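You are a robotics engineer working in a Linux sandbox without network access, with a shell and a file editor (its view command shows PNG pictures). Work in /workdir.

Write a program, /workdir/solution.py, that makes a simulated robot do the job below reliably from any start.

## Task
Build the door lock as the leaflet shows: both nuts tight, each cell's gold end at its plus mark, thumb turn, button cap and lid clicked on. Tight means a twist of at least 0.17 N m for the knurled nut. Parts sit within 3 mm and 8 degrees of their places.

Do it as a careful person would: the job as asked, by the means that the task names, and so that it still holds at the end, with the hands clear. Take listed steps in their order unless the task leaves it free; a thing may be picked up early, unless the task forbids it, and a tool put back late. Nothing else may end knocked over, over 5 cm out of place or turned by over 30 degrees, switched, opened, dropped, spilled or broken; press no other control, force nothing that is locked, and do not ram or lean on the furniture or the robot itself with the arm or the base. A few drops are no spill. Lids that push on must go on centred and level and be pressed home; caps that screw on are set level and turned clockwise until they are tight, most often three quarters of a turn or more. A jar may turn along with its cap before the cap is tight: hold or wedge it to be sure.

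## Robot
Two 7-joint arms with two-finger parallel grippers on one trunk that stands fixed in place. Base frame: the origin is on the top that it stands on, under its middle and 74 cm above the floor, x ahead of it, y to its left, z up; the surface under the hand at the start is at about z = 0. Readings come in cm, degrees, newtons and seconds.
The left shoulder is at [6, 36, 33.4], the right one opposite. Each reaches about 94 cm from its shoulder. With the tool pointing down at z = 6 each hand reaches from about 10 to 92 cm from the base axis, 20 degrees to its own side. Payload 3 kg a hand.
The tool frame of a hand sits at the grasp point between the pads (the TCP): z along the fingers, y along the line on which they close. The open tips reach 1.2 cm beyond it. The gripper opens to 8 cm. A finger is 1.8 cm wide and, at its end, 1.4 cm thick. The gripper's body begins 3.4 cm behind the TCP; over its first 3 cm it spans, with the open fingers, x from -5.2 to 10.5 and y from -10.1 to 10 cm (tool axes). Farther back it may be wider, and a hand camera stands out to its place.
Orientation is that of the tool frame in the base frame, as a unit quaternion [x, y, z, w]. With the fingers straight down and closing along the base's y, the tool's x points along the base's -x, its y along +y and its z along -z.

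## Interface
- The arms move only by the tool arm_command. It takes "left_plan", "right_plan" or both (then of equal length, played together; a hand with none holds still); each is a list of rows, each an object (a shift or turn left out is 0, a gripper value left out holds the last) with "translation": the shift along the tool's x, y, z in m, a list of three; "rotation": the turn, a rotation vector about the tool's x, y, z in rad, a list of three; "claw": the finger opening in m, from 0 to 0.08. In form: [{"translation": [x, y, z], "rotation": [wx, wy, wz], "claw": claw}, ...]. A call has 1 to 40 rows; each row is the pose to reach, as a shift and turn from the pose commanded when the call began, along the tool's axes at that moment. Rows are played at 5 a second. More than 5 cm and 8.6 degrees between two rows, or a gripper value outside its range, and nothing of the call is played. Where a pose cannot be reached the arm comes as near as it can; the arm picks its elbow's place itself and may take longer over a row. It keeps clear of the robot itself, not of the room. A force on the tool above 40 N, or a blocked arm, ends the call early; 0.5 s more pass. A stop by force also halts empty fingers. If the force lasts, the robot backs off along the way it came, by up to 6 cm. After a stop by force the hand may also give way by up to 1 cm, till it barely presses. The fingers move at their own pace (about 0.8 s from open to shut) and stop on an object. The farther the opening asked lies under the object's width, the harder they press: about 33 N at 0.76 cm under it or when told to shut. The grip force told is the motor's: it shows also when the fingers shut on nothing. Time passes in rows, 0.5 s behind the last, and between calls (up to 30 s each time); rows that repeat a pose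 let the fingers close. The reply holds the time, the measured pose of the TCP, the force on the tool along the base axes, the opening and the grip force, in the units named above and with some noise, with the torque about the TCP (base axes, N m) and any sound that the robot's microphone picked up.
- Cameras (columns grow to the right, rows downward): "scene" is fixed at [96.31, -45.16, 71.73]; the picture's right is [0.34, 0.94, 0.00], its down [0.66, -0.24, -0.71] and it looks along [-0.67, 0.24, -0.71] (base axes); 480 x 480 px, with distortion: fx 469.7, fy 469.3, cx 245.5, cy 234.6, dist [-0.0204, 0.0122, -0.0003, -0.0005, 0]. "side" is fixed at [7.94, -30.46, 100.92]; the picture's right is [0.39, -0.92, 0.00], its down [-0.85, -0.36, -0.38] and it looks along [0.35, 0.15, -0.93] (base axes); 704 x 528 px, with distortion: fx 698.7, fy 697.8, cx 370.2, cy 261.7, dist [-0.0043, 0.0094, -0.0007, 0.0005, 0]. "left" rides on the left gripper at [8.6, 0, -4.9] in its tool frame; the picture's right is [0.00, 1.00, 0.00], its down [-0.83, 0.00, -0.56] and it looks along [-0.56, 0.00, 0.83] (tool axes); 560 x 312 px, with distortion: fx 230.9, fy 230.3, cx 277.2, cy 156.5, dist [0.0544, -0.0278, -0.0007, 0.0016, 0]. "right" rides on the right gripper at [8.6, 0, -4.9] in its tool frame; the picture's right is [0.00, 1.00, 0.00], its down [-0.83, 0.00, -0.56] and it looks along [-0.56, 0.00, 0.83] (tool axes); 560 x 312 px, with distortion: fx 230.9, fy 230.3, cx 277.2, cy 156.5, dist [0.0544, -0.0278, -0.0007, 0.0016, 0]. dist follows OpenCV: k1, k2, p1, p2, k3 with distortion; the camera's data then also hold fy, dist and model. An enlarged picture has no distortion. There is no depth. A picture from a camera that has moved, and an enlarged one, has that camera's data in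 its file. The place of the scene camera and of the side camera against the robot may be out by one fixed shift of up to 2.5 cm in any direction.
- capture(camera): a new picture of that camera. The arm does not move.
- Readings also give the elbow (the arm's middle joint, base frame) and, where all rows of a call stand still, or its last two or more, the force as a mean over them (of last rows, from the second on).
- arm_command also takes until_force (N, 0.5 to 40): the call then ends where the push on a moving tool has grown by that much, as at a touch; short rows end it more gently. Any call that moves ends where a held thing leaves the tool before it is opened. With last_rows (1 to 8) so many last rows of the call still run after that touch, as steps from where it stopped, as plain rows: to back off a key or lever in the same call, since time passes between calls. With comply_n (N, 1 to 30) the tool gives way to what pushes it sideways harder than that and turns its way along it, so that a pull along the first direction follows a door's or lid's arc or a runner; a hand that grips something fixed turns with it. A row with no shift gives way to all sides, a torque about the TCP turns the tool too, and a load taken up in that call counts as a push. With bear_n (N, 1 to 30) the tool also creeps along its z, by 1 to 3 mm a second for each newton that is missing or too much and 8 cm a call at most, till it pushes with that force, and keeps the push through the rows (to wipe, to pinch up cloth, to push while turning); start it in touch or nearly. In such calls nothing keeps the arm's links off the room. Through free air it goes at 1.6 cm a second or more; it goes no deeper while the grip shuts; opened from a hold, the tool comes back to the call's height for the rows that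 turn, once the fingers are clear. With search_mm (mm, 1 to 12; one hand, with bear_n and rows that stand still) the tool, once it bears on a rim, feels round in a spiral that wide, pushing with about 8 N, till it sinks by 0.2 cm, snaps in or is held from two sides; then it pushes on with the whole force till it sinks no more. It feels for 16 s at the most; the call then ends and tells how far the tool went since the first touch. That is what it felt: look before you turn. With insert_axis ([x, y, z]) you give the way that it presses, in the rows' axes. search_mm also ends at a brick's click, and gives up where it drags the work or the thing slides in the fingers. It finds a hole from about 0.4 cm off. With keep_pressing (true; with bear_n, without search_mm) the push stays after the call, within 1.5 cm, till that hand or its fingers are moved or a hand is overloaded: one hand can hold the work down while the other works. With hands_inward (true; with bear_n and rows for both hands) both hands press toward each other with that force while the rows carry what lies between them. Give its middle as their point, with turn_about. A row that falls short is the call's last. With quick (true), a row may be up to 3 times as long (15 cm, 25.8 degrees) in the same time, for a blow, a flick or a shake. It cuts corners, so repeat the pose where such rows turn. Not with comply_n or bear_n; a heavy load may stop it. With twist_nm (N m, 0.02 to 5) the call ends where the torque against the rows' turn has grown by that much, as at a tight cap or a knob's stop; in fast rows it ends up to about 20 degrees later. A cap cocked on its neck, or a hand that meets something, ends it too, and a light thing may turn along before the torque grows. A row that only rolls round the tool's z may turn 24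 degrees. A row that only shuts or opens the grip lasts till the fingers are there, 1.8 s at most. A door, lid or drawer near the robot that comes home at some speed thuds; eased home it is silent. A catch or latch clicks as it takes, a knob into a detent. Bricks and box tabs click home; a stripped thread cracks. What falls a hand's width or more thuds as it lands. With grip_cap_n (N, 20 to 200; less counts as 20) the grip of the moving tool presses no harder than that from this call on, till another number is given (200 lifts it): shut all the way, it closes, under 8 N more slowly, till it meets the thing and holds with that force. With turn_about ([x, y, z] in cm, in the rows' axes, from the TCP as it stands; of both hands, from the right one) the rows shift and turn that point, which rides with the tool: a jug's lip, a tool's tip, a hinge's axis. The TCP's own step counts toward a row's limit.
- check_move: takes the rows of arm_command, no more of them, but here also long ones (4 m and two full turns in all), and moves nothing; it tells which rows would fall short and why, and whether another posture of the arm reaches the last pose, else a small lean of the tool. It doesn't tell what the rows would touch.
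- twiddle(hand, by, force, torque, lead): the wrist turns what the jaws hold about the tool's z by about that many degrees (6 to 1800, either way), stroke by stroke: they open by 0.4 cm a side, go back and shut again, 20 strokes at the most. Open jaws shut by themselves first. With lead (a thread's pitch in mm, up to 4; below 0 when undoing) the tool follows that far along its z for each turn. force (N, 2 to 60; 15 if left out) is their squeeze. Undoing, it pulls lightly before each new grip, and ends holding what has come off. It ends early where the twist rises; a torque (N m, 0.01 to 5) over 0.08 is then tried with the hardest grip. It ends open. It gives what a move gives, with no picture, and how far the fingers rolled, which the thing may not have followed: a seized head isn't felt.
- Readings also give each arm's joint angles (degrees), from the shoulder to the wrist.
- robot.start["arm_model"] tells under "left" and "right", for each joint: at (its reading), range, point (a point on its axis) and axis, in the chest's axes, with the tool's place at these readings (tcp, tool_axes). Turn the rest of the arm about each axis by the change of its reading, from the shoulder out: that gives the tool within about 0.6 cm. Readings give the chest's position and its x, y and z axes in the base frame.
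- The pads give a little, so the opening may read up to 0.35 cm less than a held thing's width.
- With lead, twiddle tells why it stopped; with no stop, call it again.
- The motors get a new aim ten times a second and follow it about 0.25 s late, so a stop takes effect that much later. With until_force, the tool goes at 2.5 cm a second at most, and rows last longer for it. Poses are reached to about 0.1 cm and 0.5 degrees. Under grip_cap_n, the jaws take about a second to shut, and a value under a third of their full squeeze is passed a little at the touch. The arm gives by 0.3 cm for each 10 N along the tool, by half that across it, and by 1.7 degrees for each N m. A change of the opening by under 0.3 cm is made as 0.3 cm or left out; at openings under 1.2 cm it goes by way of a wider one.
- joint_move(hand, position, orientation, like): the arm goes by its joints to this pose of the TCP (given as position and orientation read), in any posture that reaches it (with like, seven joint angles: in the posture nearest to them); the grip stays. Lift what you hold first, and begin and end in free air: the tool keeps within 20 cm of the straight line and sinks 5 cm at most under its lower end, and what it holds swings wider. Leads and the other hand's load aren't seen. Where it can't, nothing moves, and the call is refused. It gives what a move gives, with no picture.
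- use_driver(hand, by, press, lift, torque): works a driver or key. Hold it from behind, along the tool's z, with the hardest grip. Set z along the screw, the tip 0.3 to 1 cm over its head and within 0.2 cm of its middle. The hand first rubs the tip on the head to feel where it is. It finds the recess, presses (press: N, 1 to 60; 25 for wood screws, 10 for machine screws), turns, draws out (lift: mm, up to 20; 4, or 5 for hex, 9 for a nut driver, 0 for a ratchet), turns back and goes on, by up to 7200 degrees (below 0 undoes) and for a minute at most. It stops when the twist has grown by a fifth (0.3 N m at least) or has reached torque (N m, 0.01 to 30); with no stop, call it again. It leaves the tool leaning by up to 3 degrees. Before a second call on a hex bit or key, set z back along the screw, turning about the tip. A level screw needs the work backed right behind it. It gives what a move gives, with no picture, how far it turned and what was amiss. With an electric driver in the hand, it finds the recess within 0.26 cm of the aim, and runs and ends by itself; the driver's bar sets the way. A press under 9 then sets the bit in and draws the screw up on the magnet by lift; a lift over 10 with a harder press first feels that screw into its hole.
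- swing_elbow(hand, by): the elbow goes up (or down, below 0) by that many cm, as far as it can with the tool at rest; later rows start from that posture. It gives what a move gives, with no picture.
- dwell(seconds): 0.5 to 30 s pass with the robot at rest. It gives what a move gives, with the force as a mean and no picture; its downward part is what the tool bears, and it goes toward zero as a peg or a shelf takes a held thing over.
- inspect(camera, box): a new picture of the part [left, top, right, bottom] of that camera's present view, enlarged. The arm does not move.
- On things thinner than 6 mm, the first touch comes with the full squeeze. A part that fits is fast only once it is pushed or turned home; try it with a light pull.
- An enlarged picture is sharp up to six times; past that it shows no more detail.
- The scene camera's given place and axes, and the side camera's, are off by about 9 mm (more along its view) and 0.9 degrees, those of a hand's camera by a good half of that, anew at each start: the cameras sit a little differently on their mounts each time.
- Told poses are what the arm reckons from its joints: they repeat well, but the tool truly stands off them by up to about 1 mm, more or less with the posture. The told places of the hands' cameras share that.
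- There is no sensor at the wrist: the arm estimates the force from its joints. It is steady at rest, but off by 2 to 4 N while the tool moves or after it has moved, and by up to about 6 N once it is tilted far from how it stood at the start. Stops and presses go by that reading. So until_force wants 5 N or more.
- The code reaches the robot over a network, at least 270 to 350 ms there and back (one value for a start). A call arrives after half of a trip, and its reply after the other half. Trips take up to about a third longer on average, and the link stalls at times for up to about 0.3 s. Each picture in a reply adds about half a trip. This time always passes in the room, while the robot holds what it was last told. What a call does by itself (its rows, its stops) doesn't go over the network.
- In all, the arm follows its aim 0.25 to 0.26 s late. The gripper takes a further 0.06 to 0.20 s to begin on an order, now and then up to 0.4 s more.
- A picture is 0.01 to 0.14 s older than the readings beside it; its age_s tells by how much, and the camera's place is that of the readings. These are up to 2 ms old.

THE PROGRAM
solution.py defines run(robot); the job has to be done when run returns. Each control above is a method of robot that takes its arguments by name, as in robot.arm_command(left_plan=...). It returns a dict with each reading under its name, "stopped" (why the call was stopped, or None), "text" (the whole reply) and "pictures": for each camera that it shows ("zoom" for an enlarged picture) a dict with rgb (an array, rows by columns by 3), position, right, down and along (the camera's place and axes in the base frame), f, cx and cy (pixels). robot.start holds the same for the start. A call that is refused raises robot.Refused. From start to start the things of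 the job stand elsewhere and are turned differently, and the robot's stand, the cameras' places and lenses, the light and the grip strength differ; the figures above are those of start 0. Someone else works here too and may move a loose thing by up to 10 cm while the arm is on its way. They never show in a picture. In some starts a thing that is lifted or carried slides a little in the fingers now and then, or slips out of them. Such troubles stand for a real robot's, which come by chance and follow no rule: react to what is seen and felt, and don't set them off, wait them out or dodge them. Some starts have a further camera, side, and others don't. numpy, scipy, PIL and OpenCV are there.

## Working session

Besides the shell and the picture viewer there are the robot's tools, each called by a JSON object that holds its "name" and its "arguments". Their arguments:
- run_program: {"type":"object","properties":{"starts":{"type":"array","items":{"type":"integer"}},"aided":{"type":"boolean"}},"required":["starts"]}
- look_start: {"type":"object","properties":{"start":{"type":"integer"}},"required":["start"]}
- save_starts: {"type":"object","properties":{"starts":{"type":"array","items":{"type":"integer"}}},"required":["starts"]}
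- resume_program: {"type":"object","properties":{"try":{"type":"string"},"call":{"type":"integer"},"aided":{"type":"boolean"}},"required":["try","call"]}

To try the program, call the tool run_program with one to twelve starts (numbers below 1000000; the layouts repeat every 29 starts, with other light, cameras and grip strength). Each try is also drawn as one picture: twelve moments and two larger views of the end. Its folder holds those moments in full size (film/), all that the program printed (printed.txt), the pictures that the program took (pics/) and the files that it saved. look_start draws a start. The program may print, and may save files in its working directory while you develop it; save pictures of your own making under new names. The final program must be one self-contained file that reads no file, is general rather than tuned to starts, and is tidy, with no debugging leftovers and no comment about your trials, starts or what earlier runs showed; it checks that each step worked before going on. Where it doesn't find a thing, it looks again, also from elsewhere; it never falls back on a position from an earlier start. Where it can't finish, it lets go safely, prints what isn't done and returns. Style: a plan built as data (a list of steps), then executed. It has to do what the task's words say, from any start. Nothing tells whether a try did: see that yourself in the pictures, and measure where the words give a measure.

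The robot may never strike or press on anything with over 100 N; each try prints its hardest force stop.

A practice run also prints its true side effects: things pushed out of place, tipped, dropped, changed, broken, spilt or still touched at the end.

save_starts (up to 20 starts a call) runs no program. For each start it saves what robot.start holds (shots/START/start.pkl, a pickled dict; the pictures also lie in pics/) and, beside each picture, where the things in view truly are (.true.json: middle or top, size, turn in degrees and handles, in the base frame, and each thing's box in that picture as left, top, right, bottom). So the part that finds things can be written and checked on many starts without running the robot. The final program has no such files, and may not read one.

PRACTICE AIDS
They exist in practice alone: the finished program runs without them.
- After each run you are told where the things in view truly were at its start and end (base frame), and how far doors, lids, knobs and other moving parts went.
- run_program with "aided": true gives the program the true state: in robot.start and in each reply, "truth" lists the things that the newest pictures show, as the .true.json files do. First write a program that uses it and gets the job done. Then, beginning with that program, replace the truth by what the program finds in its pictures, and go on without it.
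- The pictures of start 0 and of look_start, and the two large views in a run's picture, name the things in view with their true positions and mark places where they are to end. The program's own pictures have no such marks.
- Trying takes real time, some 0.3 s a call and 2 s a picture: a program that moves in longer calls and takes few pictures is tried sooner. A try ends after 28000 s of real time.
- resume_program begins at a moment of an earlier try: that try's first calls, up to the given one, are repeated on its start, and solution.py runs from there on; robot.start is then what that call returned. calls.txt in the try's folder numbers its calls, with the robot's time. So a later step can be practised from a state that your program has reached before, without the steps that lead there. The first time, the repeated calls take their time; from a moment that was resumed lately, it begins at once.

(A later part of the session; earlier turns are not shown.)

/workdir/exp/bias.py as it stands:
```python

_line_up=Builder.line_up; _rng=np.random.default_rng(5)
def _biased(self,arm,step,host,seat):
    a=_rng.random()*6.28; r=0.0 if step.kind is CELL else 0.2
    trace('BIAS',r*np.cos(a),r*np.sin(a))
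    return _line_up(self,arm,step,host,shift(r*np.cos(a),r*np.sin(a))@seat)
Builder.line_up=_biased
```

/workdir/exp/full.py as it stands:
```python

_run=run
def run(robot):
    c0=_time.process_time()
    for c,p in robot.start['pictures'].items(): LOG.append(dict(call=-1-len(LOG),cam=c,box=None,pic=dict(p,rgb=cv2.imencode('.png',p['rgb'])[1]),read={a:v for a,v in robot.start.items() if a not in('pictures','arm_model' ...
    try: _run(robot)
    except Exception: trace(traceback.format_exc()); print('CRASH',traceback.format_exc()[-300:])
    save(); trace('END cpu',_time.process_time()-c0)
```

```bash
cd /workdir && cat src/h_look.py; cat t_plan.py t_plan2.py t_why.py exp/dev.py
```

```text
# ---------------------------------------------------------------- looking round

LOOSE = sorted((RACK, *PARTS), key=lambda kind: -kind.radius)


class Station:
    """The robot at its table: moves the hands about and keeps track of what lies where."""

    def __init__(self, robot):
        self.room, self.bench = Room(), Bench()
        self.link = Link(robot, self.room)
        self.arms = {hand: Arm(hand, self.link, self.room) for hand in HANDS}
        self.surveyed = False

    @property
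    def base(self):
        return self.bench.first(BASE)

    # -- moving

    def rise(self, arm, height=CLEAR_HEIGHT):
        """Draws the hand back from the work, gently at first."""
        if arm.at[2, 3] < height - 0.5:
            start, end = arm.aim[2, 3], height + 2 * abs(arm.aim[2, 0])
            levels = start + np.cumsum([GENTLE] * 4 + [1.2] + [2.5] * 8)
            arm.path([raised(arm.aim, level) for level in (*levels[levels < end], end)])

    def waits(self, hand):
        return np.abs(JOINT_WEIGHT * (self.room.posture[hand] - self.room.parked[hand])).max() < 15

    def park(self, arm):
        if not self.waits(arm.name):
            self.rise(arm)
            arm.travel(self.room.parked[arm.name])

    def go(self, arm, posture):
        if not arm.load:
            self.rise(arm)
        self.park(self.arms[OTHER[arm.name]])
        arm.travel(posture)

    def go_look(self, point, distances, hands=HANDS, yaws=range(0, 360, 45), leans=(30, 15, 0)):
        """Brings a hand's camera over a point, and gives that arm."""
        options = []
        for hand, distance, lean, yaw in itertools.product(hands, distances, leans, yaws):
            tool = tool_at((0, 0, 0), yaw + yaw_of(self.base.at), lean)
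            tool = shift(*(point - apply(tool @ MOUNT, [0, 0, distance]))) @ tool
            q, cost = self.room.choices(hand, tool)
            if len(q):
                options.append((cost[0] + (yaw % 180 > 0) + abs(leans[0] - lean) / 8 + 3 * self.waits(hand), hand, q[0]))
        if not options:
            raise Trouble('no hand can look there')
        _, hand, q = min(options, key=lambda option: option[0])
        self.go(self.arms[hand], q)
        return self.arms[hand]

    # -- seeing

    def view(self, arm, picture, thing):
        """A picture with the solids that may hide parts of a thing in it."""
        return picture, [*self.bench.solids(thing.xy, thing.kind.radius + 10, [thing]),
                         *placed(finger_solids(arm.width), picture.tool)]

    def in_sight(self, arm, picture, points, without=()):
        """Which points show well in a hand's picture."""
        eye = picture.at[:3, 3]
        local = apply(inv(picture.at), points)
        clear = picture.inside(picture.pixels(local), 3) & (norm(local[:, :2]) < 1.4 * local[:, 2])
        clear &= norm((points - eye)[:, :2]) < 1.3 * (eye - points)[:, 2]
        solids = [*self.bench.solids(eye, 99, without), *self.room.tall, *placed(finger_solids(arm.width), picture.tool)]
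        clear[clear] = ~blocked(eye, points[clear], solids) & ~self.room.hides(eye, points[clear], arm.name)
        return clear

    def shows(self, arm, picture, thing):
        """The share of a thing's top that would show in the picture; none if the picture's border cuts it."""
        if not picture.inside(picture.project(thing.surround(0))).all():
            return 0.0
        top = apply(thing.at, np.vstack(list(probes(thing.kind)[0].values())) + [0, 0, 0.05])
        return self.in_sight(arm, picture, top, [thing]).mean()

    def examine(self, arm, thing, margin=1.0):
        """Takes a close look at where a thing is thought to be and sets its pose right; tells whether it is there."""
        picture = arm.close_up(thing.surround(margin + thing.strayed / 2))
        kinds = sorted(thing.kind.part.lies if thing.strayed else [thing.kind], key=lambda kind: kind is not thing.kind)
        LAST[:] = []
        found = identify(self.view(arm, picture, thing), kinds, pose((*thing.xy, self.bench.ground(thing)), yaw_of(thing.at)))
        trace('examine', thing.kind.name, thing.at[:3, 3], yaw_of(thing.at), found and round(tilt_of(found[0].rest)), [f'{tilt_of(k.rest):.0f}:{e:.2f}/{s:.2f}' for k, e, s, *_ in LAST], truly(self.link, thing.kind.part, found[1] @ found[0].rest if found else thing.at))
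        if found:
            thing.kind, thing.at = found
        return bool(found)

    def notice(self, arm):
        """Forgets the things that have left their places in the hand's view, and adds those that are lacking."""
        picture = arm.picture()
        for thing in [t for t in self.bench.things if t.kind.part in PARTS and not t.fitted]:
            unlike = likeness(picture, thing.kind, thing.at) < 0.4 or abs(thing.at[2, 3] - self.bench.ground(thing)) > 0.3
            if unlike and self.shows(arm, picture, thing) > 0.9 and not self.examine(arm, thing):
                self.bench.forget(thing)
        eye = picture.at[:3, 3]
        picture.account_for([*self.bench.solids(eye, 99), *self.room.tall, *placed(finger_solids(arm.width), picture.tool)])
        for part in filter(self.bench.lacks, LOOSE):
            hits = [(score + 0.1 * (kind is part), Thing(kind, at)) for kind in (part.lies if self.surveyed else [part])
                    for score, at in spot(picture, kind, eye, 1.3 * eye[2], self.bench.lacks(part) + 2,
                                          usable=lambda points: self.in_sight(arm, picture, points)) if score > 0.36]
            tried = []
            for score, thing in sorted(hits, key=lambda hit: -hit[0]):
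                if (self.bench.lacks(part) and all(norm(thing.xy - xy) > 1.2 for xy in tried) and self.bench.has_room(thing)
                        and self.shows(arm, picture, thing) > 0.75):
                    tried.append(thing.xy)
                    trace('  hit', part.name, tilt_of(thing.kind.rest), score)
                    thing.strayed = self.surveyed
                    if self.examine(arm, thing) and self.bench.has_room(thing):
                        self.bench.things.append(thing)
                        picture.account_for(thing.solids)
        return picture

    def search(self, kinds, around):
        """Looks over the table, near a point first and then again from other heights, till none of these kinds is lacking."""
        grid = apply(self.base.at, list(itertools.product(range(-66, 67, 3), range(-33, 43, 3), [0.7])))
        grid = grid[~blocked(np.array([*self.base.xy, 999]), grid, self.base.solids + self.room.tall)]
        grid = grid[cdist(grid, list(SHOULDER.values())).min(1) < 95]
        for distances in ((30, 35), (23, 40)):
            unseen = grid
            while len(unseen) > len(grid) / 60 and any(map(self.bench.lacks, kinds)):
                worth = (cdist(unseen, unseen) < 18) @ np.exp(-norm(unseen[:, :2] - around[:2]) / 20)
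                target = unseen[worth.argmax()]
                unseen = unseen[norm(unseen - target) > 6]
                with suppress(Trouble):
                    arm = self.go_look(target, distances)
                    trace('station', arm.name, apply(inv(self.base.at), target), self.link.readings['t'])
                    unseen = unseen[~self.in_sight(arm, self.notice(arm), unseen)]

    # -- getting to know the place

    def survey(self):
        """Finds the base, the leaflet and the parts, and tells at which end of each slot the plus mark is."""
        leaflet = self.find_base()
        for arm in sorted(self.arms.values(), key=lambda arm: self.waits(arm.name)):
            plus_ends = next(filter(None, (self.calibrate(arm, way) for way in (0, 15, 30))), None)
            if not plus_ends:
                raise Trouble(f'the {arm.name} camera does not show the base clearly')
            self.notice(arm)
        self.room.tall = [LEAFLET_STAND.moved(self.base.at @ leaflet)]
        self.search(LOOSE, self.base.xy)
        self.surveyed = True
        return plus_ends

    def find_base(self):
        """Finds the base in any picture and makes sure of it from above; tells the leaflet's pose in its frame."""
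        pictures, guesses = [Picture(data) for data in self.link.robot.start['pictures'].values()], []
        for attempt in range(6):
            guesses += [hit for picture in pictures for hit in spot(picture, BASE, (35, 0), 55)[:1]]
            guesses.sort(key=lambda hit: hit[0])
            trace('base', [round(g[0], 2) for g in guesses])
            pictures = []
            with suppress(Trouble):
                if not guesses or guesses[-1][0] < 0.65 - 0.05 * attempt:
                    pictures = self.draw_back(15 * attempt)
                    continue
                guess = guesses.pop()[1]
                self.bench.things = [Thing(BASE, guess, True)]
                self.room.furnish(guess, BEHIND_BASE.moved(guess))
                pictures = [self.go_look(apply(guess, [0, 13, 0]), (38, 44), yaws=range(10 * attempt, 360, 45)).picture()]
                base = self.locate(pictures[0], BASE, guess, 6)
                leaflet = self.locate(pictures[0], LEAFLET, base @ shift(y=26), 12)
                trace('leaflet', untwist(inv(base) @ leaflet))
                self.base.at = base
                self.room.furnish(base, LEAFLET_STAND.moved(leaflet))
                return inv(base) @ leaflet
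        raise Trouble('the base and the leaflet are not to be found')

    def draw_back(self, swing):
        """Takes the hands up and outward, and gives new pictures from all cameras."""
        for arm in self.arms.values():
            arm.travel(folded(arm.q[0] + swing * np.sign(SHOULDER[arm.name][1]), *FOLDS[3]))
        return [Picture(self.link.call('capture', camera=name)['pictures'][name]) for name in self.link.robot.start['pictures']]

    def locate(self, picture, kind, guess, reach):
        """The pose of a large thing that stands within reach of a guess and is turned about the same."""
        hiding = placed(finger_solids(8), picture.tool)
        fits = [(*fit([(picture, hiding)], kind.solids, at, (3, 2, 0.3, 1, 1, 4), kind.radius / 12), score)
                for score, at in spot(picture, kind, guess[:3, 3], reach, 2, yaw_of(guess) + np.arange(-10, 11, 5))]
        trace('locate', kind.name, [(untwist(inv(guess) @ f[0])[[0, 1, 5]].round(1).tolist(), round(f[1], 2), round(f[2], 2)) for f in fits])
        at, edges, colours = max(fits, key=lambda item: item[1] * item[2], default=(None, 0, 0))
        if edges < 0.45 or colours < 0.3:
            raise Trouble(f'the {kind.name} is not in view')
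        return pose((*at[:2, 3], 0), yaw_of(at))

    def calibrate(self, arm, way):
        """Finds how the camera sits on the hand, from the fingers and the level base, and reads the plus marks."""
        with suppress(Trouble):
            self.go_look(self.base.at[:3, 3], (23, 27), [arm.name], range(way, 360, 45))
            arm.grip(7)
            whole = arm.picture()
            arm.mount, _ = mount_by_fingers(whole, arm.width)
            whole.at = whole.tool @ MOUNT @ arm.mount
            base = self.locate(whole, BASE, self.base.at, 5)
            holder, works = (arm.close_up(apply(base, [(x * side, y, 2) for x in (0, 11) for y in (-6, 6)])) for side in (-1, 1))
            marks = arm.close_up(apply(arm.at, np.vstack([m.points for m in finger_marks(arm.width)])))
            views = [(picture, placed(finger_solids(arm.width), picture.tool)) for picture in (whole, holder, works)]
            for _ in range(3):
                arm.mount, fingers = mount_by_fingers(marks, arm.width, arm.mount)
                for picture, _ in views:
                    picture.at = picture.tool @ MOUNT @ arm.mount
                seen, edges = fit(views, BASE.solids, base, (1, 1, 1, 2, 2, 3))
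                arm.mount = mount_by_base(whole, seen)
                base = whole.tool @ MOUNT @ arm.mount @ inv(whole.at) @ seen
            gold = [[sample(shade(holder, 'gold'), holder.project(apply(seen, plus_mark(slot, end)))[None]).mean()
                     for end in (1, -1)] for slot in SLOTS]
            lead = np.array(gold) @ [1, -1]
            trace('calibrated', arm.name, untwist(arm.mount), base[:3, 3], yaw_of(base), seen[2, 3], fingers, edges, lead)
            if fingers > 0.35 and edges > 0.6 and np.abs(lead).min() > 0.25:
                self.base.at = pose((*base[:2, 3], 0), yaw_of(base))
                return np.sign(lead).tolist()
        return None
from lib import *
P=pickle.load(open('plates.pkl','rb'))
def world(s):
    B=pose(P[s][:3,3],round(yaw_of(P[s])/45)*45)
    room=Room(); d=start(s)
    for h in HANDS: room.posture[h]=np.array(d[h+'_joint angles'])*SENSE[h]
    room.furnish(B,LEAFLET_STAND.moved(B@shift(1.5,26)))
    bench=Bench(); bench.things=[Thing(BASE,B,True)]+[Thing(k,T) for k,T in true_things(s)]
    return B,room,bench
if __name__=='__main__':
  for s in map(int,sys.argv[1:]):
    t=time.time(); B,room,bench=world(s); pl=Planner(room,bench)
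    print(s,B[:2,3].round(),yaw_of(B).round(),[tool_pose(h,q)[:3,3].round().tolist() for h,q in room.parked.items()],round(time.time()-t,1),end=': ')
    for st in leaflet_steps((1,-1,1,-1)):
        L=bench.loose(st.kind)
        if not L: print(st.kind.name,'?',end=', '); continue
        cs=[c for c in (pl.direct(t,B@st.seat@shift(z=st.stop)) for t in L) if c]
        if cs:
            c=min(cs,key=lambda c:c.cost); print(f'{st.kind.name[:5]} {c.hand[0]} {c.take.cost:.0f}+{c.put.cost:.0f}',end=', '); th=c.thing
        else:
            th=L[0]; t1=time.time(); c=pl.relay(th,B@st.seat@shift(z=st.stop))
            print(st.kind.name.upper(),apply(inv(B),th.at[:3,3])[:2].round(),c and f'{c.hand[0]} {c.cost:.0f} w{c.width} lean{np.degrees(np.arccos(-c.hold[2,2])):.0f} {time.time()-t1:.0f}s',end=', ')
        th.at=B@st.seat; th.fitted=True
    print(round(time.time()-t,1))
from t_plan import *
for s in map(int,sys.argv[1:]):
    t=time.time(); B,room,bench=world(s); pl=Planner(room,bench)
    print(s,B[:2,3].round(),yaw_of(B).round(),end=': ')
    for st in leaflet_steps((1,-1,1,-1)):
        L=bench.loose(st.kind); seat=B@st.seat@shift(z=st.stop)
        if not L: print(st.kind.name,'?',end=', '); continue
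        ways=pl.fitting(st,seat)
        if not ways: print(f'[NO SEAT {st.kind.name}]',end=' ')
        cs=[c for c in (pl.direct(st,t,t.at,seat,ways) for t in L) if c]
        if cs:
            c=min(cs,key=lambda c:c.cost); print(f'{c.hand[0]}{c.cost:.0f}'+(f'~{c.put.roll}' if st.sink else '')+('L' if ways[0][2][0] else ''),end=' '); th=c.thing
        else:
            th=L[0]; t1=time.time(); c=pl.relay(st,th,seat,ways)
            print(f'<{c.hand[0]}{c.cost:.0f}'+(f'/{np.degrees(np.arccos(-c.hold[2,2])):.0f}' if c.hold[2,2]>-.999 else '')+('s' if c.side else '')+'>'+('L' if ways[0][2][0] else '') if c else f'[{st.kind.name.upper()} {th.xy.round()} {yaw_of(th.at):.0f}]',end=' ')
        th.at=B@st.seat; th.fitted=True
    print(round(time.time()-t),flush=True)
from t_plan import *
def gaps(room,hand,q):
    c,r,l=sphere_centres(hand,q),SPHERES[:,3],SPHERE_LINK; i,j=SELF_PAIRS.T; o=l>=2; out={}
    g=norm(c[:,i]-c[:,j])-r[i]-r[j]; out['self01']=g[:,l[i]<2].min(1); out['self']=g[:,l[i]>=2].min(1)
    out['table']=(c[...,2]-r)[:,l<6].min(1)
    d=lambda S:(cdist(c[:,o].reshape(-1,3),S[:,:3])-S[:,3]).min(1).reshape(len(q),-1).__sub__(r[o]).min(1)
    n=len(MAST_SPHERES); out['mast']=d(STAND_SPHERES[:n]); out['feet']=d(STAND_SPHERES[n:])
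    v=np.stack([np.min([norm((c[:,o]-s)[...,:2]) for s in SHOULDER.values()],0),c[:,o,2]],-1)-FOOT_ZONE; out['zone']=(norm(v.clip(0))+v.max(-1).clip(None,0)-r[o]).min(1)
    out['other']=d(np.c_[sphere_centres(OTHER[hand],room.parked[OTHER[hand]][None])[0],r])
    out['wall']=np.min([(c[:,o]@w[:3]+w[3]-r[o]).min(1) for w in room.walls],0)
    out['tall']=((c@room.tall[0].planes[:,:3].T+room.tall[0].planes[:,3]).max(-1)-r).min(1)
    out['lim']=limit_room(hand,q); return out
def report(room,hand,T,tag):
    q=postures(hand,T)
    if not len(q): return (-99,tag+' no IK')
    G=gaps(room,hand,q); need=dict(self01=2.2,self=-.5,table=4.5,mast=0,feet=0,zone=0,other=2.2,wall=0,tall=0,lim=12.3)
    M=np.array([(G[k]-v-.7)/(4 if k=='lim' else 1) for k,v in need.items()]); ok=(np.abs(q[:,2])<100)&(np.abs(q[:,4])<120)&(q[:,3]>35)
    b=(M.min(0)-20*~ok).argmax(); return (M.min(0)[b]-20*~ok[b],f"{tag} q{q[b].round().astype(int).tolist()} "+' '.join(f'{k}{G[k][b]:.1f}' for k,m in zip(need,M[:,b]) if m<0.8))
def why(s,name,seat=False,leans=(0,15,-15,25,-25,35,45),top=4):
    B,room,bench=world(s); pl=Planner(room,bench); k=KINDS[name]
    for st in leaflet_steps((1,-1,1,-1)):
        L=bench.loose(st.kind)
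        if st.kind is k: break
        if L: L[0].at=B@st.seat; L[0].fitted=True
    th=Thing(k,B@st.seat) if seat else min(bench.loose(k),key=lambda t:t.xy[0])
    pts=bench.skin(th.xy,12,[th]); R=[]
    for h in HANDS:
      for gi,g in enumerate(k.grips):
        if seat and not g.fits: continue
        for lean in leans:
          for y0 in [y for y in g.yaws if y<k.period]:
            hold=holding(g,y0,lean,.45*np.sign(lean)*(not seat))
            if hold is None: continue
            for y in range(0,360,k.period):
                T=th.at@pose(yaw=y)@hold; hg=hand_gap(T,hand_boxes(g.width+.6,g.width),pts)
                if hg<.03: continue
                a=report(room,h,T,'low'); b=report(room,h,raised(T,k.lift+2*abs(T[2,0])),'high') if a[0]>-5 else (-99,'')
                R.append((min(a[0],b[0]),f'{h} g{gi} lean{lean} yaw{yaw_of(T@POINTING_DOWN):.0f} | {a[1]} | {b[1]}'))
    print('##',s,name,th.xy.round(1),round(yaw_of(th.at)),'seat'*seat)
    for m,t in sorted(R,key=lambda r:-r[0])[:top]: print(f'  {m:.1f}',t)
if __name__=='__main__':
    why(9,'bolt',True); why(2,'buzzer'); why(3,'board'); why(9,'button cap'); why(15,'small gear'); why(19,'motor'); why(22,'large gear'); why(22,'bolt'); why(23,'cell'); why(11,'bolt')

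import pickle, time as _time, traceback
LOG=[]; NOTE=['']; CALLS=[0]
def said(link): return ' | '.join(l for l in link.readings['text'].split('\n') if not l.startswith(('t:','left_','right_','chest','left joints','right joints')))[:700]
def _f(a):
    if isinstance(a,np.ndarray): return '['+' '.join(f'{x:.2f}' for x in a.ravel())+']'
    return f'{a:.2f}' if isinstance(a,(float,np.floating)) else str(a)
_TR=open('trace.txt','w')
def trace(*a): print(f'{CALLS[0]}:',*map(_f,a),file=_TR,flush=True); NOTE[0]=a[0]
_call=Link.call; SAID=['']
def _logged(self,control,**k):
    CALLS[0]+=1
    try: r=_call(self,control,**k)
    except Refusal as e:
        CALLS[0]-=1; trace('REFUSED',control,str(e)[-70:],np.array(k.get('position',[0.])),np.array(k.get('like',[0.]))); raise
    SAID[0]=said(self)+' '+str({n:r.get(n) for h in HANDS if h+'_plan' in k for n in (h+'_position',h+'_force',h+'_joint angles')})
    if r.get('heard') or r.get('stopped') and 'as much as was asked' not in str(r['stopped']): trace('   >>',control,r.get('heard'),str(r.get('stopped'))[:200])
    for c,p in r.get('pictures',{}).items():
        LOG.append(dict(call=CALLS[0],cam=k.get('camera'),box=k.get('box'),pic=dict(p,rgb=cv2.imencode('.png',p['rgb'])[1]),read={a:b for a,b in self.readings.items() if a not in('pictures','arm_model')},state=STATE()))
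    return r
Link.call=_logged
B=[None]; TALL=[None]
_moved=LEAFLET_STAND.moved
def _mv(T): TALL[0]=T; return _moved(T)
LEAFLET_STAND.moved=_mv
def STATE():
    b=B[0]
    return b and dict(things=[(t.kind.name,t.at.copy(),t.fitted,t.kind.part.lies.index(t.kind)) for t in b.bench.things],mount={h:a.mount.copy() for h,a in b.arms.items()},leaflet=1,tall=TALL[0])
def save(): pickle.dump(LOG,open('log.pkl','wb'))
_KIND={'dead bolt':BOLT,'round buzzer':BUZZER,'worm motor':MOTOR,'large gear':LARGE_GEAR,'small gear':SMALL_GEAR,'circuit board':BOARD,'lock cover':COVER,'teal cell':CELL,'knurled nut':NUT,'thumb turn':TURN,'red button cap':CAP,'battery lid':LID}
def truth_things(robot):
    out={}
    for t in robot.start['truth']:
        if t['name'] in _KIND:
            k=_KIND[t['name']]; z=t['centre'][2]-t['size'][2]/2; T=pose((*t['centre'][:2],z if z>.12 else 0),t['yaw'])
            out[tuple(t['centre'])]=Thing(k,T@shift(-1.12) if k is MOTOR else T)
    return list(out.values())
def true_now(link,kind):
    out=[]
    for t in link.readings.get('truth',[]):
        if _KIND.get(t['name']) is kind.part:
            T=pose(t['centre'],t['yaw'])@shift(z=-t['size'][2]/2); out.append((T@shift(-1.12) if kind is MOTOR else T,t.get('tilt',0)))
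    return out
def truly(link,kind,at):
    c=true_now(link,kind)
    if not c: return ''
    T,tilt=min(c,key=lambda T:norm((T[0]-at)[:3,3])); d=(at-T)[:3,3]
    return f"{'TRUE' if norm(d)<1.2 else 'FALSE'} {_f(d)} {wrap(yaw_of(at)-yaw_of(T),kind.period):.0f} tilt {tilt}"
def _tinit(self,*a): Exception.__init__(self,*a); trace('   !! trouble:',*a,*([SAID[0]] if 'where it was sent' in a[0] or 'met something' in a[0] else []))
Trouble.__init__=_tinit
```

```bash
cd /workdir && python build.py exp/dev.py exp/bias.py exp/full.py && cat summ.py && (nohup python t_plan2.py $(seq 0 28) > o1.txt 2>&1 &) ; sleep 1; head -30 lib.py
```

```text
['/workdir/src/a_geom.py', '/workdir/src/b_arm.py', '/workdir/src/c_motion.py', '/workdir/src/d_shapes.py', '/workdir/src/e_vision.py', '/workdir/src/f_bench.py', '/workdir/src/g_carry.py', '/workdir/src/h_look.py', '/workdir/src/i_steps.py', '/workdir/src/j_work.py', 'exp/dev.py', 'exp/bias.py', 'exp/full.py']
import sys,glob,re,collections
for d in sorted(glob.glob(f'/workdir/runs/{int(sys.argv[1]):03d}_*')):
    try: T=open(d+'/trace.txt').read().splitlines()
    except FileNotFoundError: print(d,'no trace'); continue
    out=[]
    for l in T:
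        m=re.match(r'(\d+): *(.*)',l)
        if not m: continue
        c,t=m.groups()
        if t.startswith('== '): w=re.match(r'== (.*) (direct|relay|righting) (\w)',t); out.append({'direct':'','relay':'>','righting':'^'}[w[2]]+w[1].replace('large ','L').replace('small ','S').replace('button ','').replace('thumb ','')+'@'+c*(w[2]=='righting'))
        elif t.startswith('!! ') and 'can look there' not in t: out.append(f'[{c} {t[12:60]}]')
        elif t.startswith('DROPPED'): out.append(f'[{t[:90]}]')
        elif t.startswith('>>') and ('thud' in t or 'crack' in t or 'force' in t): out.append(f'[{c} {t[3:70]}]')
        elif t.startswith('screwed'): out.append('s'+t.split()[1][:-3])
        elif t.startswith(('END','Traceback')): out.append(f'{c}:{t[:14]}')
    print(d.split('/')[-1],' '.join(out).replace('@ ',' '),'|',open(d+'/printed.txt').read().strip().splitlines()[-1][:80],'\n')
import glob,pickle,sys,json,time
for _f in sorted(glob.glob('/workdir/src/?_*.py')): exec(compile(open(_f).read(),_f,'exec'))
from montage import montage
from truth import things as _things
KIND={'dead bolt':BOLT,'round buzzer':BUZZER,'worm motor':MOTOR,'large gear':LARGE_GEAR,'small gear':SMALL_GEAR,'circuit board':BOARD,'lock cover':COVER,'teal cell':CELL,'knurled nut':NUT,'thumb turn':TURN,'red button cap':CAP,'battery lid':LID}
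def true_pose(t):
    k=KIND[t['name']]; T=pose((*t['centre'][:2],t['centre'][2]-t['size'][2]/2 if t['centre'][2]-t['size'][2]/2>.12 else 0),t['yaw'])
    return T@shift(-1.22+.1) if k is MOTOR else T
def true_things(s):
    th=_things(s); th=th.values() if isinstance(th,dict) else th
    return [(KIND[t['name']],true_pose(t)) for t in th if t['name'] in KIND]
def start(s): return pickle.load(open(f'/workdir/shots/{s}/start.pkl','rb'))
def overlay(pic,solids,T,hiding=(),k=1,gain=.7,im=None,colour=(255,0,255)):
    if im is None: im=cv2.resize((255*(pic.rgb[...,::-1]/255.)**gain).astype('u1'),None,fx=k,fy=k,interpolation=cv2.INTER_CUBIC)
    P,n=outline(pic,solids,T,hiding)
    for p in pic.project(apply(T,P)): cv2.circle(im,(int(((p[0]+.5)*k-.5)*16),int(((p[1]+.5)*k-.5)*16)),9,colour,-1,cv2.LINE_AA,4)
    return im
KINDS={k.name:k for k in (BASE,CELL,BUZZER,BOLT,BOARD,MOTOR,LARGE_GEAR,SMALL_GEAR,COVER,NUT,CAP,TURN,LID,RACK,LEAFLET)}
def load(run):
    L=pickle.load(open(glob.glob(f'/workdir/runs/{run:03d}_*/log.pkl' if isinstance(run,int) else f'/workdir/runs/{run}/log.pkl')[0],'rb')); out={}
    for e in L: out[e['call']]=e
    return out
def pic(e,mount=None):
    p=Picture(dict(e['pic'],rgb=cv2.imdecode(e['pic']['rgb'],1)))
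    if e['cam'] in HANDS: p.tool=p.told@inv(MOUNT); p.tool[:3,3]=e['read'][e['cam']+'_position']; p.at=p.tool@MOUNT@(e['state']['mount'][e['cam']] if mount is None else mount); p.opening=e['read'][e['cam']+'_gripper_width']
    return p
def state(e): return [Thing(KINDS[n].lies[v[0] if v else 0],T,f) for n,T,f,*v in e['state']['things']]
def draw(e,k=1,mount=None):
    p=pic(e,mount); th=[t for t in state(e) if t.kind is not LEAFLET]; im=None; F=placed(finger_solids(p.opening),p.tool) if e['cam'] in HANDS else []
    for t in th: im=overlay(p,t.kind.solids,t.at,[s for u in th if u is not t and norm(u.xy-t.xy)<20 for s in u.solids]+F,k,im=im)
```

{"name": "run_program", "arguments": {"starts": [1,2,22,7], "aided": true}}

```text
start 1: the program ran to its end; ended at 1913 s after 957 calls; force stops 0; side effects: none; picture: runs/030_start1/film.png
truly, at the start (base frame, cm): dead bolt middle [31.1, -42.2, 0.7], turned -89.0 degrees; round buzzer middle [39.6, -33.0, 0.7], turned 2.0 degrees; worm motor middle [27.3, 12.5, 0.9], turned 42.0 degrees; large gear middle [20.4, 3.7, 0.8], turned 124.0 degrees; small gear middle [39.6, -9.5, 0.8], turned 177.0 degrees; circuit board middle [38.7, 2.7, 0.8], turned 80.0 degrees; lock cover middle [54.1, -60.4, 2.3], turned 11.0 degrees; teal cell middle [28.4, -3.9, 0.7], turned 77.0 degrees; teal cell middle [37.2, -4.5, 0.7], turned -136.0 degrees; teal cell middle [51.6, -13.3, 0.7], turned 99.0 degrees; teal cell middle [44.5, -17.8, 1.2], turned -90.0 degrees; knurled nut middle [33.0, -50.2, 0.7], turned 138.0 degrees; knurled nut middle [26.9, -62.4, 0.7], turned 78.0 degrees; thumb turn middle [40.0, -55.2, 1.1], turned -4.0 degrees; red button cap middle [43.9, -36.3, 0.6], turned 168.0 degrees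; battery lid middle [47.0, -28.1, 1.6], turned -129.0 degrees
truly, at the end (base frame, cm): dead bolt middle [28.1, -32.3, 2.3], turned -91.0 degrees; round buzzer middle [34.7, -30.6, 2.3], turned -127.0 degrees; worm motor middle [33.7, -26.0, 2.5], turned -89.0 degrees; large gear middle [31.5, -28.0, 3.0], turned -98.0 degrees; small gear middle [32.2, -30.9, 3.0], turned 150.0 degrees; circuit board middle [27.4, -25.0, 3.0], turned -90.0 degrees; lock cover middle [30.6, -28.0, 3.9], turned -90.0 degrees; teal cell middle [30.6, -16.6, 2.3], turned 90.0 degrees; teal cell middle [30.6, -18.4, 2.3], turned -90.0 degrees; teal cell middle [30.6, -20.2, 2.3], turned 90.0 degrees; teal cell middle [30.6, -14.8, 2.3], turned -90.0 degrees; knurled nut middle [31.0, -23.1, 5.7], turned 105.0 degrees; knurled nut middle [34.5, -33.1, 5.7], turned -12.0 degrees; thumb turn middle [31.5, -28.0, 7.3], turned 90.0 degrees; red button cap middle [26.9, -24.5, 5.6], turned -133.0 degrees; battery lid middle [30.5, -17.5, 3.2], turned -90.0 degrees
Trouble with the button cap: the left hand did not get where it was sent.
The lock is built.

start 2: the program ran to its end; ended at 2849 s after 1468 calls; force stops 0; side effects: none; picture: runs/030_start2/film.png
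truly, at the start (base frame, cm): dead bolt middle [21.8, -61.5, 0.7], turned -125.0 degrees; round buzzer middle [18.7, -31.4, 0.7], turned 175.0 degrees; worm motor middle [30.6, -2.1, 0.9], turned 19.0 degrees; large gear middle [59.3, 3.3, 0.8], turned -114.0 degrees; small gear middle [26.0, 11.9, 0.8], turned -86.0 degrees; circuit board middle [15.5, -11.0, 0.8], turned 27.0 degrees; lock cover middle [44.9, -53.8, 2.3], turned -138.0 degrees; teal cell middle [41.8, -7.0, 0.7], turned -175.0 degrees; teal cell middle [42.8, 3.1, 0.7], turned 175.0 degrees; teal cell middle [44.5, -14.0, 1.2], turned -90.0 degrees; teal cell middle [50.5, -11.1, 0.7], turned 17.0 degrees; knurled nut middle [25.0, -45.7, 0.7], turned 124.0 degrees; knurled nut middle [32.0, -54.8, 0.7], turned 45.0 degrees; thumb turn middle [30.9, -39.7, 1.1], turned -89.0 degrees; red button cap middle [37.6, -38.7, 0.6], turned 97.0 degrees; battery lid middle [45.9, -39.2, 1.6], turned -162.0 degrees
truly, at the end (base frame, cm): dead bolt middle [28.1, -32.3, 2.3], turned -90.0 degrees; round buzzer middle [34.7, -30.6, 2.3], turned 161.0 degrees; worm motor middle [33.7, -25.9, 2.5], turned -89.0 degrees; large gear middle [31.5, -28.1, 3.0], turned -141.0 degrees; small gear middle [32.2, -30.9, 3.0], turned -145.0 degrees; circuit board middle [27.3, -25.0, 3.0], turned -90.0 degrees; lock cover middle [30.4, -28.0, 3.9], turned -90.0 degrees; teal cell middle [30.6, -16.7, 2.3], turned 90.0 degrees; teal cell middle [30.6, -18.4, 2.3], turned -90.0 degrees; teal cell middle [30.6, -14.8, 2.3], turned -90.0 degrees; teal cell middle [30.6, -20.2, 2.3], turned -90.0 degrees; knurled nut middle [31.0, -23.1, 5.7], turned 43.0 degrees; knurled nut middle [34.5, -33.1, 5.7], turned -22.0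 degrees; thumb turn middle [31.5, -28.0, 7.3], turned 90.0 degrees; red button cap middle [26.8, -24.5, 5.6], turned -35.0 degrees; battery lid middle [30.5, -17.5, 3.2], turned -90.0 degrees
Trouble with the cell: the left arm was stopped on its way.
Trouble with the cell: the left arm was stopped on its way.
Trouble with the buzzer: the left hand did not get where it was sent.
Trouble with the bolt: the right hand did not get where it was sent.
Trouble with the bolt: the right hand did not get where it was sent.
Trouble with the board: it does not lie as it did.
Trouble with the board: the left arm was stopped on its way.
Trouble with the large gear: the left arm was stopped on its way.
Trouble with the large gear: it does not lie as it did.
Trouble with the large gear: joint_move was refused: it found no way there; nothing moved.
Trouble with the large gear: joint_move was refused: it found no way there; nothing moved.
Trouble with the large gear: the left arm was stopped on its way.
Trouble with the large gear: it does not lie as it did.
Trouble with the large gear: it does not lie as it did.
Trouble with the large gear: it does not lie as it did.
Trouble with the large gear: it does not lie as it did.
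Trouble with the large gear: it does not lie as it did.
Trouble with the large gear: it does not lie as it did.
The lock is built.

start 22: the program ran to its end; ended at 943 s after 490 calls; force stops 0; side effects: none; picture: runs/030_start22/film.png
truly, at the start (base frame, cm): dead bolt middle [4.7, -24.1, 0.7], turned -167.0 degrees; round buzzer middle [44.3, -38.3, 0.7], turned 130.0 degrees; worm motor middle [33.2, 17.1, 0.9], turned -162.0 degrees; large gear middle [16.3, -25.2, 0.8], turned 17.0 degrees; small gear middle [41.5, 16.1, 0.8], turned 8.0 degrees; circuit board middle [28.6, 3.5, 0.8], turned -10.0 degrees; lock cover middle [35.1, -55.0, 2.3], turned -94.0 degrees; teal cell middle [39.8, -2.0, 1.2], turned -93.0 degrees; teal cell middle [46.5, -5.6, 0.7], turned 11.0 degrees; teal cell middle [39.4, -9.6, 1.2], turned -93.0 degrees; teal cell middle [46.3, -12.7, 0.7], turned 9.0 degrees; knurled nut middle [36.4, -36.1, 0.7], turned -73.0 degrees; knurled nut middle [13.0, -57.7, 0.7], turned -46.0 degrees; thumb turn middle [42.4, -44.0, 1.1], turned 168.0 degrees; red button cap middle [39.6, -30.5, 0.6], turned 0.0 degrees; battery lid middle [43.5, -22.9, 1.6], turned -108.0 degrees
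truly, at the end (base frame, cm): dead bolt middle [23.1, -27.5, 2.3], turned -90.0 degrees; round buzzer middle [29.7, -25.7, 2.3], turned -33.0 degrees; worm motor middle [28.7, -20.9, 2.5], turned -90.0 degrees; large gear middle [16.3, -25.2, 0.8], turned 17.0 degrees; small gear middle [41.5, 16.1, 0.8], turned 8.0 degrees; circuit board middle [22.4, -20.0, 3.0], turned -90.0 degrees; lock cover middle [35.1, -55.0, 2.3], turned -94.0 degrees; teal cell middle [25.5, -11.6, 2.3], turned 90.0 degrees; teal cell middle [25.6, -13.4, 2.3], turned -90.0 degrees; teal cell middle [25.5, -9.8, 2.3], turned -90.0 degrees; teal cell middle [25.4, -15.2, 2.3], turned 90.0 degrees; knurled nut middle [36.4, -36.1, 0.7], turned -73.0 degrees; knurled nut middle [13.0, -57.7, 0.7], turned -46.0 degrees; thumb turn middle [42.4, -44.0, 1.1], turned 168.0 degrees; red button cap middle [39.6, -30.5, 0.6], turned 0.0 degrees; battery lid middle [43.5, -22.9, 1.6], turned -108.0 degrees
Trouble with the cell: the left arm was stopped on its way.
Trouble with the cell: it does not lie as it did.
Trouble with the board: it does not lie as it did.
Stopped: no hand can take the large gear.
Not done: large gear, small gear, cover, nut, nut, button cap, thumb turn, lid

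start 7: the program ran to its end; ended at 1912 s after 939 calls; force stops 2, the hardest at 98 N; side effects: none; picture: runs/030_start7/film.png
truly, at the start (base frame, cm): dead bolt middle [38.8, -33.8, 0.7], turned -28.0 degrees; round buzzer middle [52.3, -20.9, 0.7], turned -135.0 degrees; worm motor middle [18.2, 17.3, 0.9], turned -96.0 degrees; large gear middle [22.4, -26.3, 0.8], turned -3.0 degrees; small gear middle [16.6, -19.5, 0.8], turned -60.0 degrees; circuit board middle [18.8, 7.9, 0.8], turned 44.0 degrees; lock cover middle [71.1, -28.1, 2.3], turned -157.0 degrees; teal cell middle [27.6, 12.7, 0.7], turned -16.0 degrees; teal cell middle [22.0, 2.8, 0.7], turned 167.0 degrees; teal cell middle [35.7, 1.1, 1.2], turned -39.0 degrees; teal cell middle [38.9, 7.7, 0.7], turned -153.0 degrees; knurled nut middle [47.3, -30.5, 0.7], turned -26.0 degrees; knurled nut middle [52.6, -33.0, 0.7], turned -25.0 degrees; thumb turn middle [48.7, -23.6, 1.1], turned 66.0 degrees; red button cap middle [47.1, -14.9, 0.6], turned 132.0 degrees; battery lid middle [44.3, -8.4, 1.6], turned 50.0 degrees
truly, at the end (base frame, cm): dead bolt middle [35.7, -24.3, 2.3], turned -45.0 degrees; round buzzer middle [39.1, -18.3, 2.3], turned 121.0 degrees; worm motor middle [35.2, -15.7, 2.5], turned -45.0 degrees; large gear middle [35.0, -18.7, 3.0], turned 48.0 degrees; small gear middle [37.5, -20.3, 3.0], turned -75.0 degrees; circuit board middle [30.0, -19.5, 3.0], turned -45.0 degrees; lock cover middle [34.5, -19.5, 3.9], turned -45.0 degrees; teal cell middle [28.7, -14.0, 2.3], turned 135.0 degrees; teal cell middle [27.5, -12.7, 2.3], turned -45.0 degrees; teal cell middle [24.9, -10.2, 2.3], turned -45.0 degrees; teal cell middle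 [26.2, -11.4, 2.3], turned 135.0 degrees; knurled nut middle [31.2, -15.6, 5.7], turned -157.0 degrees; knurled nut middle [40.7, -20.2, 5.7], turned 123.0 degrees; thumb turn middle [35.0, -18.7, 7.3], turned -45.0 degrees; red button cap middle [29.4, -19.6, 5.6], turned -94.0 degrees; battery lid middle [26.9, -12.0, 3.2], turned 135.0 degrees
Trouble with the board: it does not lie as it did.
Trouble with the small gear: it does not go into its seat.
Trouble with the cover: the right hand did not get where it was sent.
The lock is built.
```

```bash
cd /workdir && python summ.py 30; cat o1.txt
```

```text
030_start1 cell cell cell >cell cell buzzer >bolt bolt board >motor motor Lgear Sgear >cover cover >nut nut s2169 >nut nut s2205 >cap cap [801 the left hand did not get where it was sent stop] [DROPPED button cap [42.54 3.19 9.89] [([42.2, 2.8, 0.3], 85)]] ^cap@807 cap [865 arm_command snap stopped in row 23 (left hand): the force on the to] >turn turn [927 arm_command snap stopped in row 25 (left hand): the force on the to] lid [953 arm_command snap stopped in row 23 (left hand): the force on the to] 957:END cpu 41.71 | The lock is built. 

030_start2 [5 the leaflet is not in view] [7 the base is not in view] cell [84 joint_move thud stopped (left hand): the held thing left the tool; ] [84 the left arm was stopped on its way] [DROPPED cell [33.81 -11.43 12.84] [([41.8, -7.0, 0.0], 0), ([34.2, -2.9, 0.0], 63), ([44.5] cell cell [126 the left arm was stopped on its way] [DROPPED cell [42.55 -13.53 11.73] [([41.8, -7.0, 0.0], 0), ([34.2, -2.9, 0.0], 63), ([30.6] >cell cell >cell cell >cell cell >buzzer [267 the left hand did not get where it was sent left] >buzzer buzzer >bolt [336 arm_command thud stopped in row 9 (right hand): the held thing left] [336 the right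 hand did not get where it was sent hea] [DROPPED bolt [24.46 -63.19 13.33] [([24.2, -62.9, 0.0], 0)]] >bolt [353 the right hand did not get where it was sent sto] [DROPPED bolt [25.00 -63.44 4.40] [([24.3, -62.9, 0.0], 0)]] >bolt bolt board [423 it does not lie as it did] board [435 the left arm was stopped on its way] [DROPPED board [21.15 -21.05 13.23] [([20.1, -20.5, 0.0], 0)]] board motor Lgear [504 joint_move thud stopped (left hand): the held thing left the tool; ] [504 the left arm was stopped on its way] [DROPPED large gear [62.17 13.58 12.88] [([59.2, 8.5, 0.3], 124)]] ^Lgear@510 [523 it does not lie as it did] ^Lgear@527 Lgear [568 joint_move was refused: it found no way there; n] [568 joint_move was refused: it found no way there; n] [568 joint_move was refused: it found no way there; n] [570 joint_move was refused: it found no way there; n] [570 joint_move was refused: it found no way there; n] [571 joint_move was refused: it found no way there; n] [571 joint_move was refused: it found no way there; n] Lgear [590 joint_move thud stopped (left hand): the held thing left the tool; ] [590 the left arm was stopped on its way] [DROPPED large gear [40.08 1.57 13.12] [([42.6, -2.2, 0.3], 124)]] ^Lgear@603 [606 joint_move was refused: it found no way there; n] [612 it does not lie as it did] ^Lgear@612 [625 it does not lie as it did] ^Lgear@720 [728 it does not lie as it did] ^Lgear@733 [745 it does not lie as it did] ^Lgear@748 [759 it does not lie as it did] ^Lgear@759 [770 it does not lie as it did] ^Lgear@773 Lgear >Sgear Sgear >cover cover >nut nut s2178 >nut nut s2275 >cap cap [1325 arm_command snap stopped in row 24 (left hand): the force on the to] >turn turn [1378 arm_command snap stopped in row 27 (left hand): the force on the to] >lid lid [1456 arm_command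 snap stopped in row 23 (left hand): the force on the to] 1460:END cpu 252.05 | The lock is built. 

030_start22 [94 no free way for the left arm] [155 no free way for the left arm] cell cell cell cell [264 the left arm was stopped on its way] [DROPPED cell [32.64 -15.12 12.49] [([25.5, -11.6, 1.6], 6), ([25.6, -13.4, 1.6], 11), ([25] cell [276 it does not lie as it did] cell >buzzer buzzer >bolt bolt board [407 it does not lie as it did] board >motor motor 490:END cpu 73.98 | Not done: large gear, small gear, cover, nut, nut, button cap, thumb turn, lid 

030_start7 cell [131 arm_command None stopped in row 22 (left hand): the force on the to] cell [155 arm_command None stopped in row 22 (left hand): the force on the to] cell >cell cell buzzer bolt >board [288 it does not lie as it did] >board board motor Lgear Sgear [439 it does not go into its seat] Sgear cover [505 the right hand did not get where it was sent rig] cover nut s2173 nut s2230 cap [870 arm_command snap stopped in row 23 (left hand): the force on the to] >turn turn [908 arm_command snap stopped in row 27 (left hand): the force on the to] lid [935 arm_command snap stopped in row 25 (left hand): the force on the to] 939:END cpu 39.82 | The lock is built. 

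0 [ 31. -16.] -45.0: l13 l15 l16 l19 l7 l9 l7 <r19/15> l9 r14 r11 <r7> r5~150 <r7> l4 l9 10
1 [ 31. -24.] -90.0: l13 l13 l18 <l12> l8 <l14/15> l6 <r6> l16 l7 <r5> <r10/15> <r15> <r8> <r7> l4 10
2 [ 31. -24.] -90.0: l13 l13 l13 l15 <l22/15s> <r11/15> l7 l7 l7 <r6> <r6> <r15/25> <r10/15> <r14/15> <r15/45> <r6> 35
3 [ 31. -16.] -45.0: l14 l15 <l12> <r14/15> r9 l10 <l15/15> l14 r12 l7 r10 l7~90 r6~150 l6 l7 l5 10
4 [ 31. -17.] -45.0: l15 <r9> <l13> <r13> <l11> <l14> l8 r18 r13 l8 r10 l7~90 l6~150 l7 l7 l4 16
5 [ 35. -20.] -45.0: l15 l17 l20 <r8> l8 l11 l8 <l11> r12 l8 r10 r14~90 r6~150 l6 l6 l4 10
6 [ 31. -17.] -45.0: l14 l15 l19 <r10> <l13> l14 <l16> l12 l7 r12 r10 l7~90 l5~150 l7 l4 l6 14
7 [ 31. -17.] -45.0: l14 l16 l18 <r8> l7 l11 <r9> r13 l7 l7 r10 l7~90 r6~150 l8 <l11> l4 10
8 [40. 26.] -135.0: l14 l17 l17 <l12> r8 r9 <l6> r13 l12 l30 r4 r7~90 l10~150 r7 r8 r5 12
9 [ 26. -19.] -90.0: l14 l15 l17 <l10> l9 <l12/15> l6 <r13> <r6> l8 <r6> <r23/35> <r10/15> [BUTTON CAP [ 20. -35.] 76] <r11> l4 24
10 [ 26. -19.] -90.0: l14 l15 l14 <l9> buzzer ?, <l16/15> <l11> l9 <r6> l6 <r5> l8~90 <r10/15> <l10/15> <r12> l4 11
11 [ 25. -19.] -90.0: l14 l16 l19 <l11> l8 <l15/15> l7 <l11> <r6> l16 <r6> <l22/25s> <r12> l7 <r10> l4 17
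12 [ 31. -16.] -45.0: l14 <r16/15> <r8> <r13> l12 l11 <r10> <l19> r13 r15 r10 l9~90 r7~150 l7 l5 l4 11
13 [ 31. -16.] -45.0: l13 l15 <l16/15> <l18/15> l7 l12 <l16> <r16> r12 l8 r10 <r7> r6~150 l8 l5 l4 11
14 [ 31. -16.] -45.0: l13 l14 l18 <r8> r9 l11 <l17> <l17> l6 l11 r10 <r8> r6~150 l6 <r13> l4 10
15 [ 31. -16.] -45.0: <r8> <r8> <r15> <l11> l7 l10 l5 r16 r18 <l21/25> r11 <r7> r6~150 l8 <l11> l4 12
16 [40. 26.] -135.0: l17 r19 <l12> <l10> r7 r9 <l9> l12 l11 l13 l14 r7~90 r5~150 r6 <l11> r4 12
17 [ 31. -17.] -45.0: l13 l14 <l12> <r8> <l11/15> <r13> l8 <l17> l6 l7 r10 <r7> r6~150 <r12/15> l5 l5 24
18 [40. 25.] -135.0: r14 r14 l14 <l12> <r11> r12 <l6> l8 l12 r7 r5 r7~90 r5~150 r6 r5 r5 18
19 [ 31. -16.] -45.0: <r10> <r12> <r13> <l9> l8 l12 <r9> <r20/25> l6 l8 r10 <r7> r6~150 l7 l25 l4 12
20 [ 31. -16.] -45.0: <r9> <r11> <r15> <l13> l7 l10 <r19/15> r20 l6 <l8> r11 l7~90 r7~150 l6 l5 l5 16
21 [ 31. -16.] -45.0: l16 l16 <r11> <r13> l7 <r12> <r8> l10 l7 r12 r10 <l9/15> r7~150 l6 l5 l7 13
22 [ 26. -19.] -90.0: l13 l15 l16 l15 <r7> <l24/25> l6 <r6> <l15/25s> l8 <r11> l8~90 <r13/25> l7 <r9> l5 16
23 [ 31. -16.] -45.0: l14 l15 l16 <r21/15> l8 l12 l8 r17 l7 l8 r10 <r10/15> r6~150 l7 l6 l4 12
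24 [ 31. -16.] -45.0: l13 l14 <l14> <r10> l9 l12 <r10> l8 l8 r13 r10 l7~90 <r15/15> l6 l5 l5 11
25 [ 31. -16.] -45.0: l15 l14 l15 <l12> r9 l10 <r6> l11 r12 l9 r10 <l10/15> r6~150 l7 l5 l4 11
26 [ 31. -16.] -45.0: l14 l17 l24 <l13> l7 <r14> <r14> <r15> l6 r13 r10 l7~90 r6~150 <r7> l7 l4 10
27 [ 31. -16.] -45.0: l14 l26 <r16/15> <r16> l8 <r8> <r12> <l12> r12 l9 r10 <l11/15> r7~150 l6 l5 l4 11
28 [ 30. -24.] -90.0: l13 l13 l14 <l10> <r15/35> l12 l5 l7 l6 l7 <r5> <r10/15> <r13/25> <l11/15> <r12> l4 19
```

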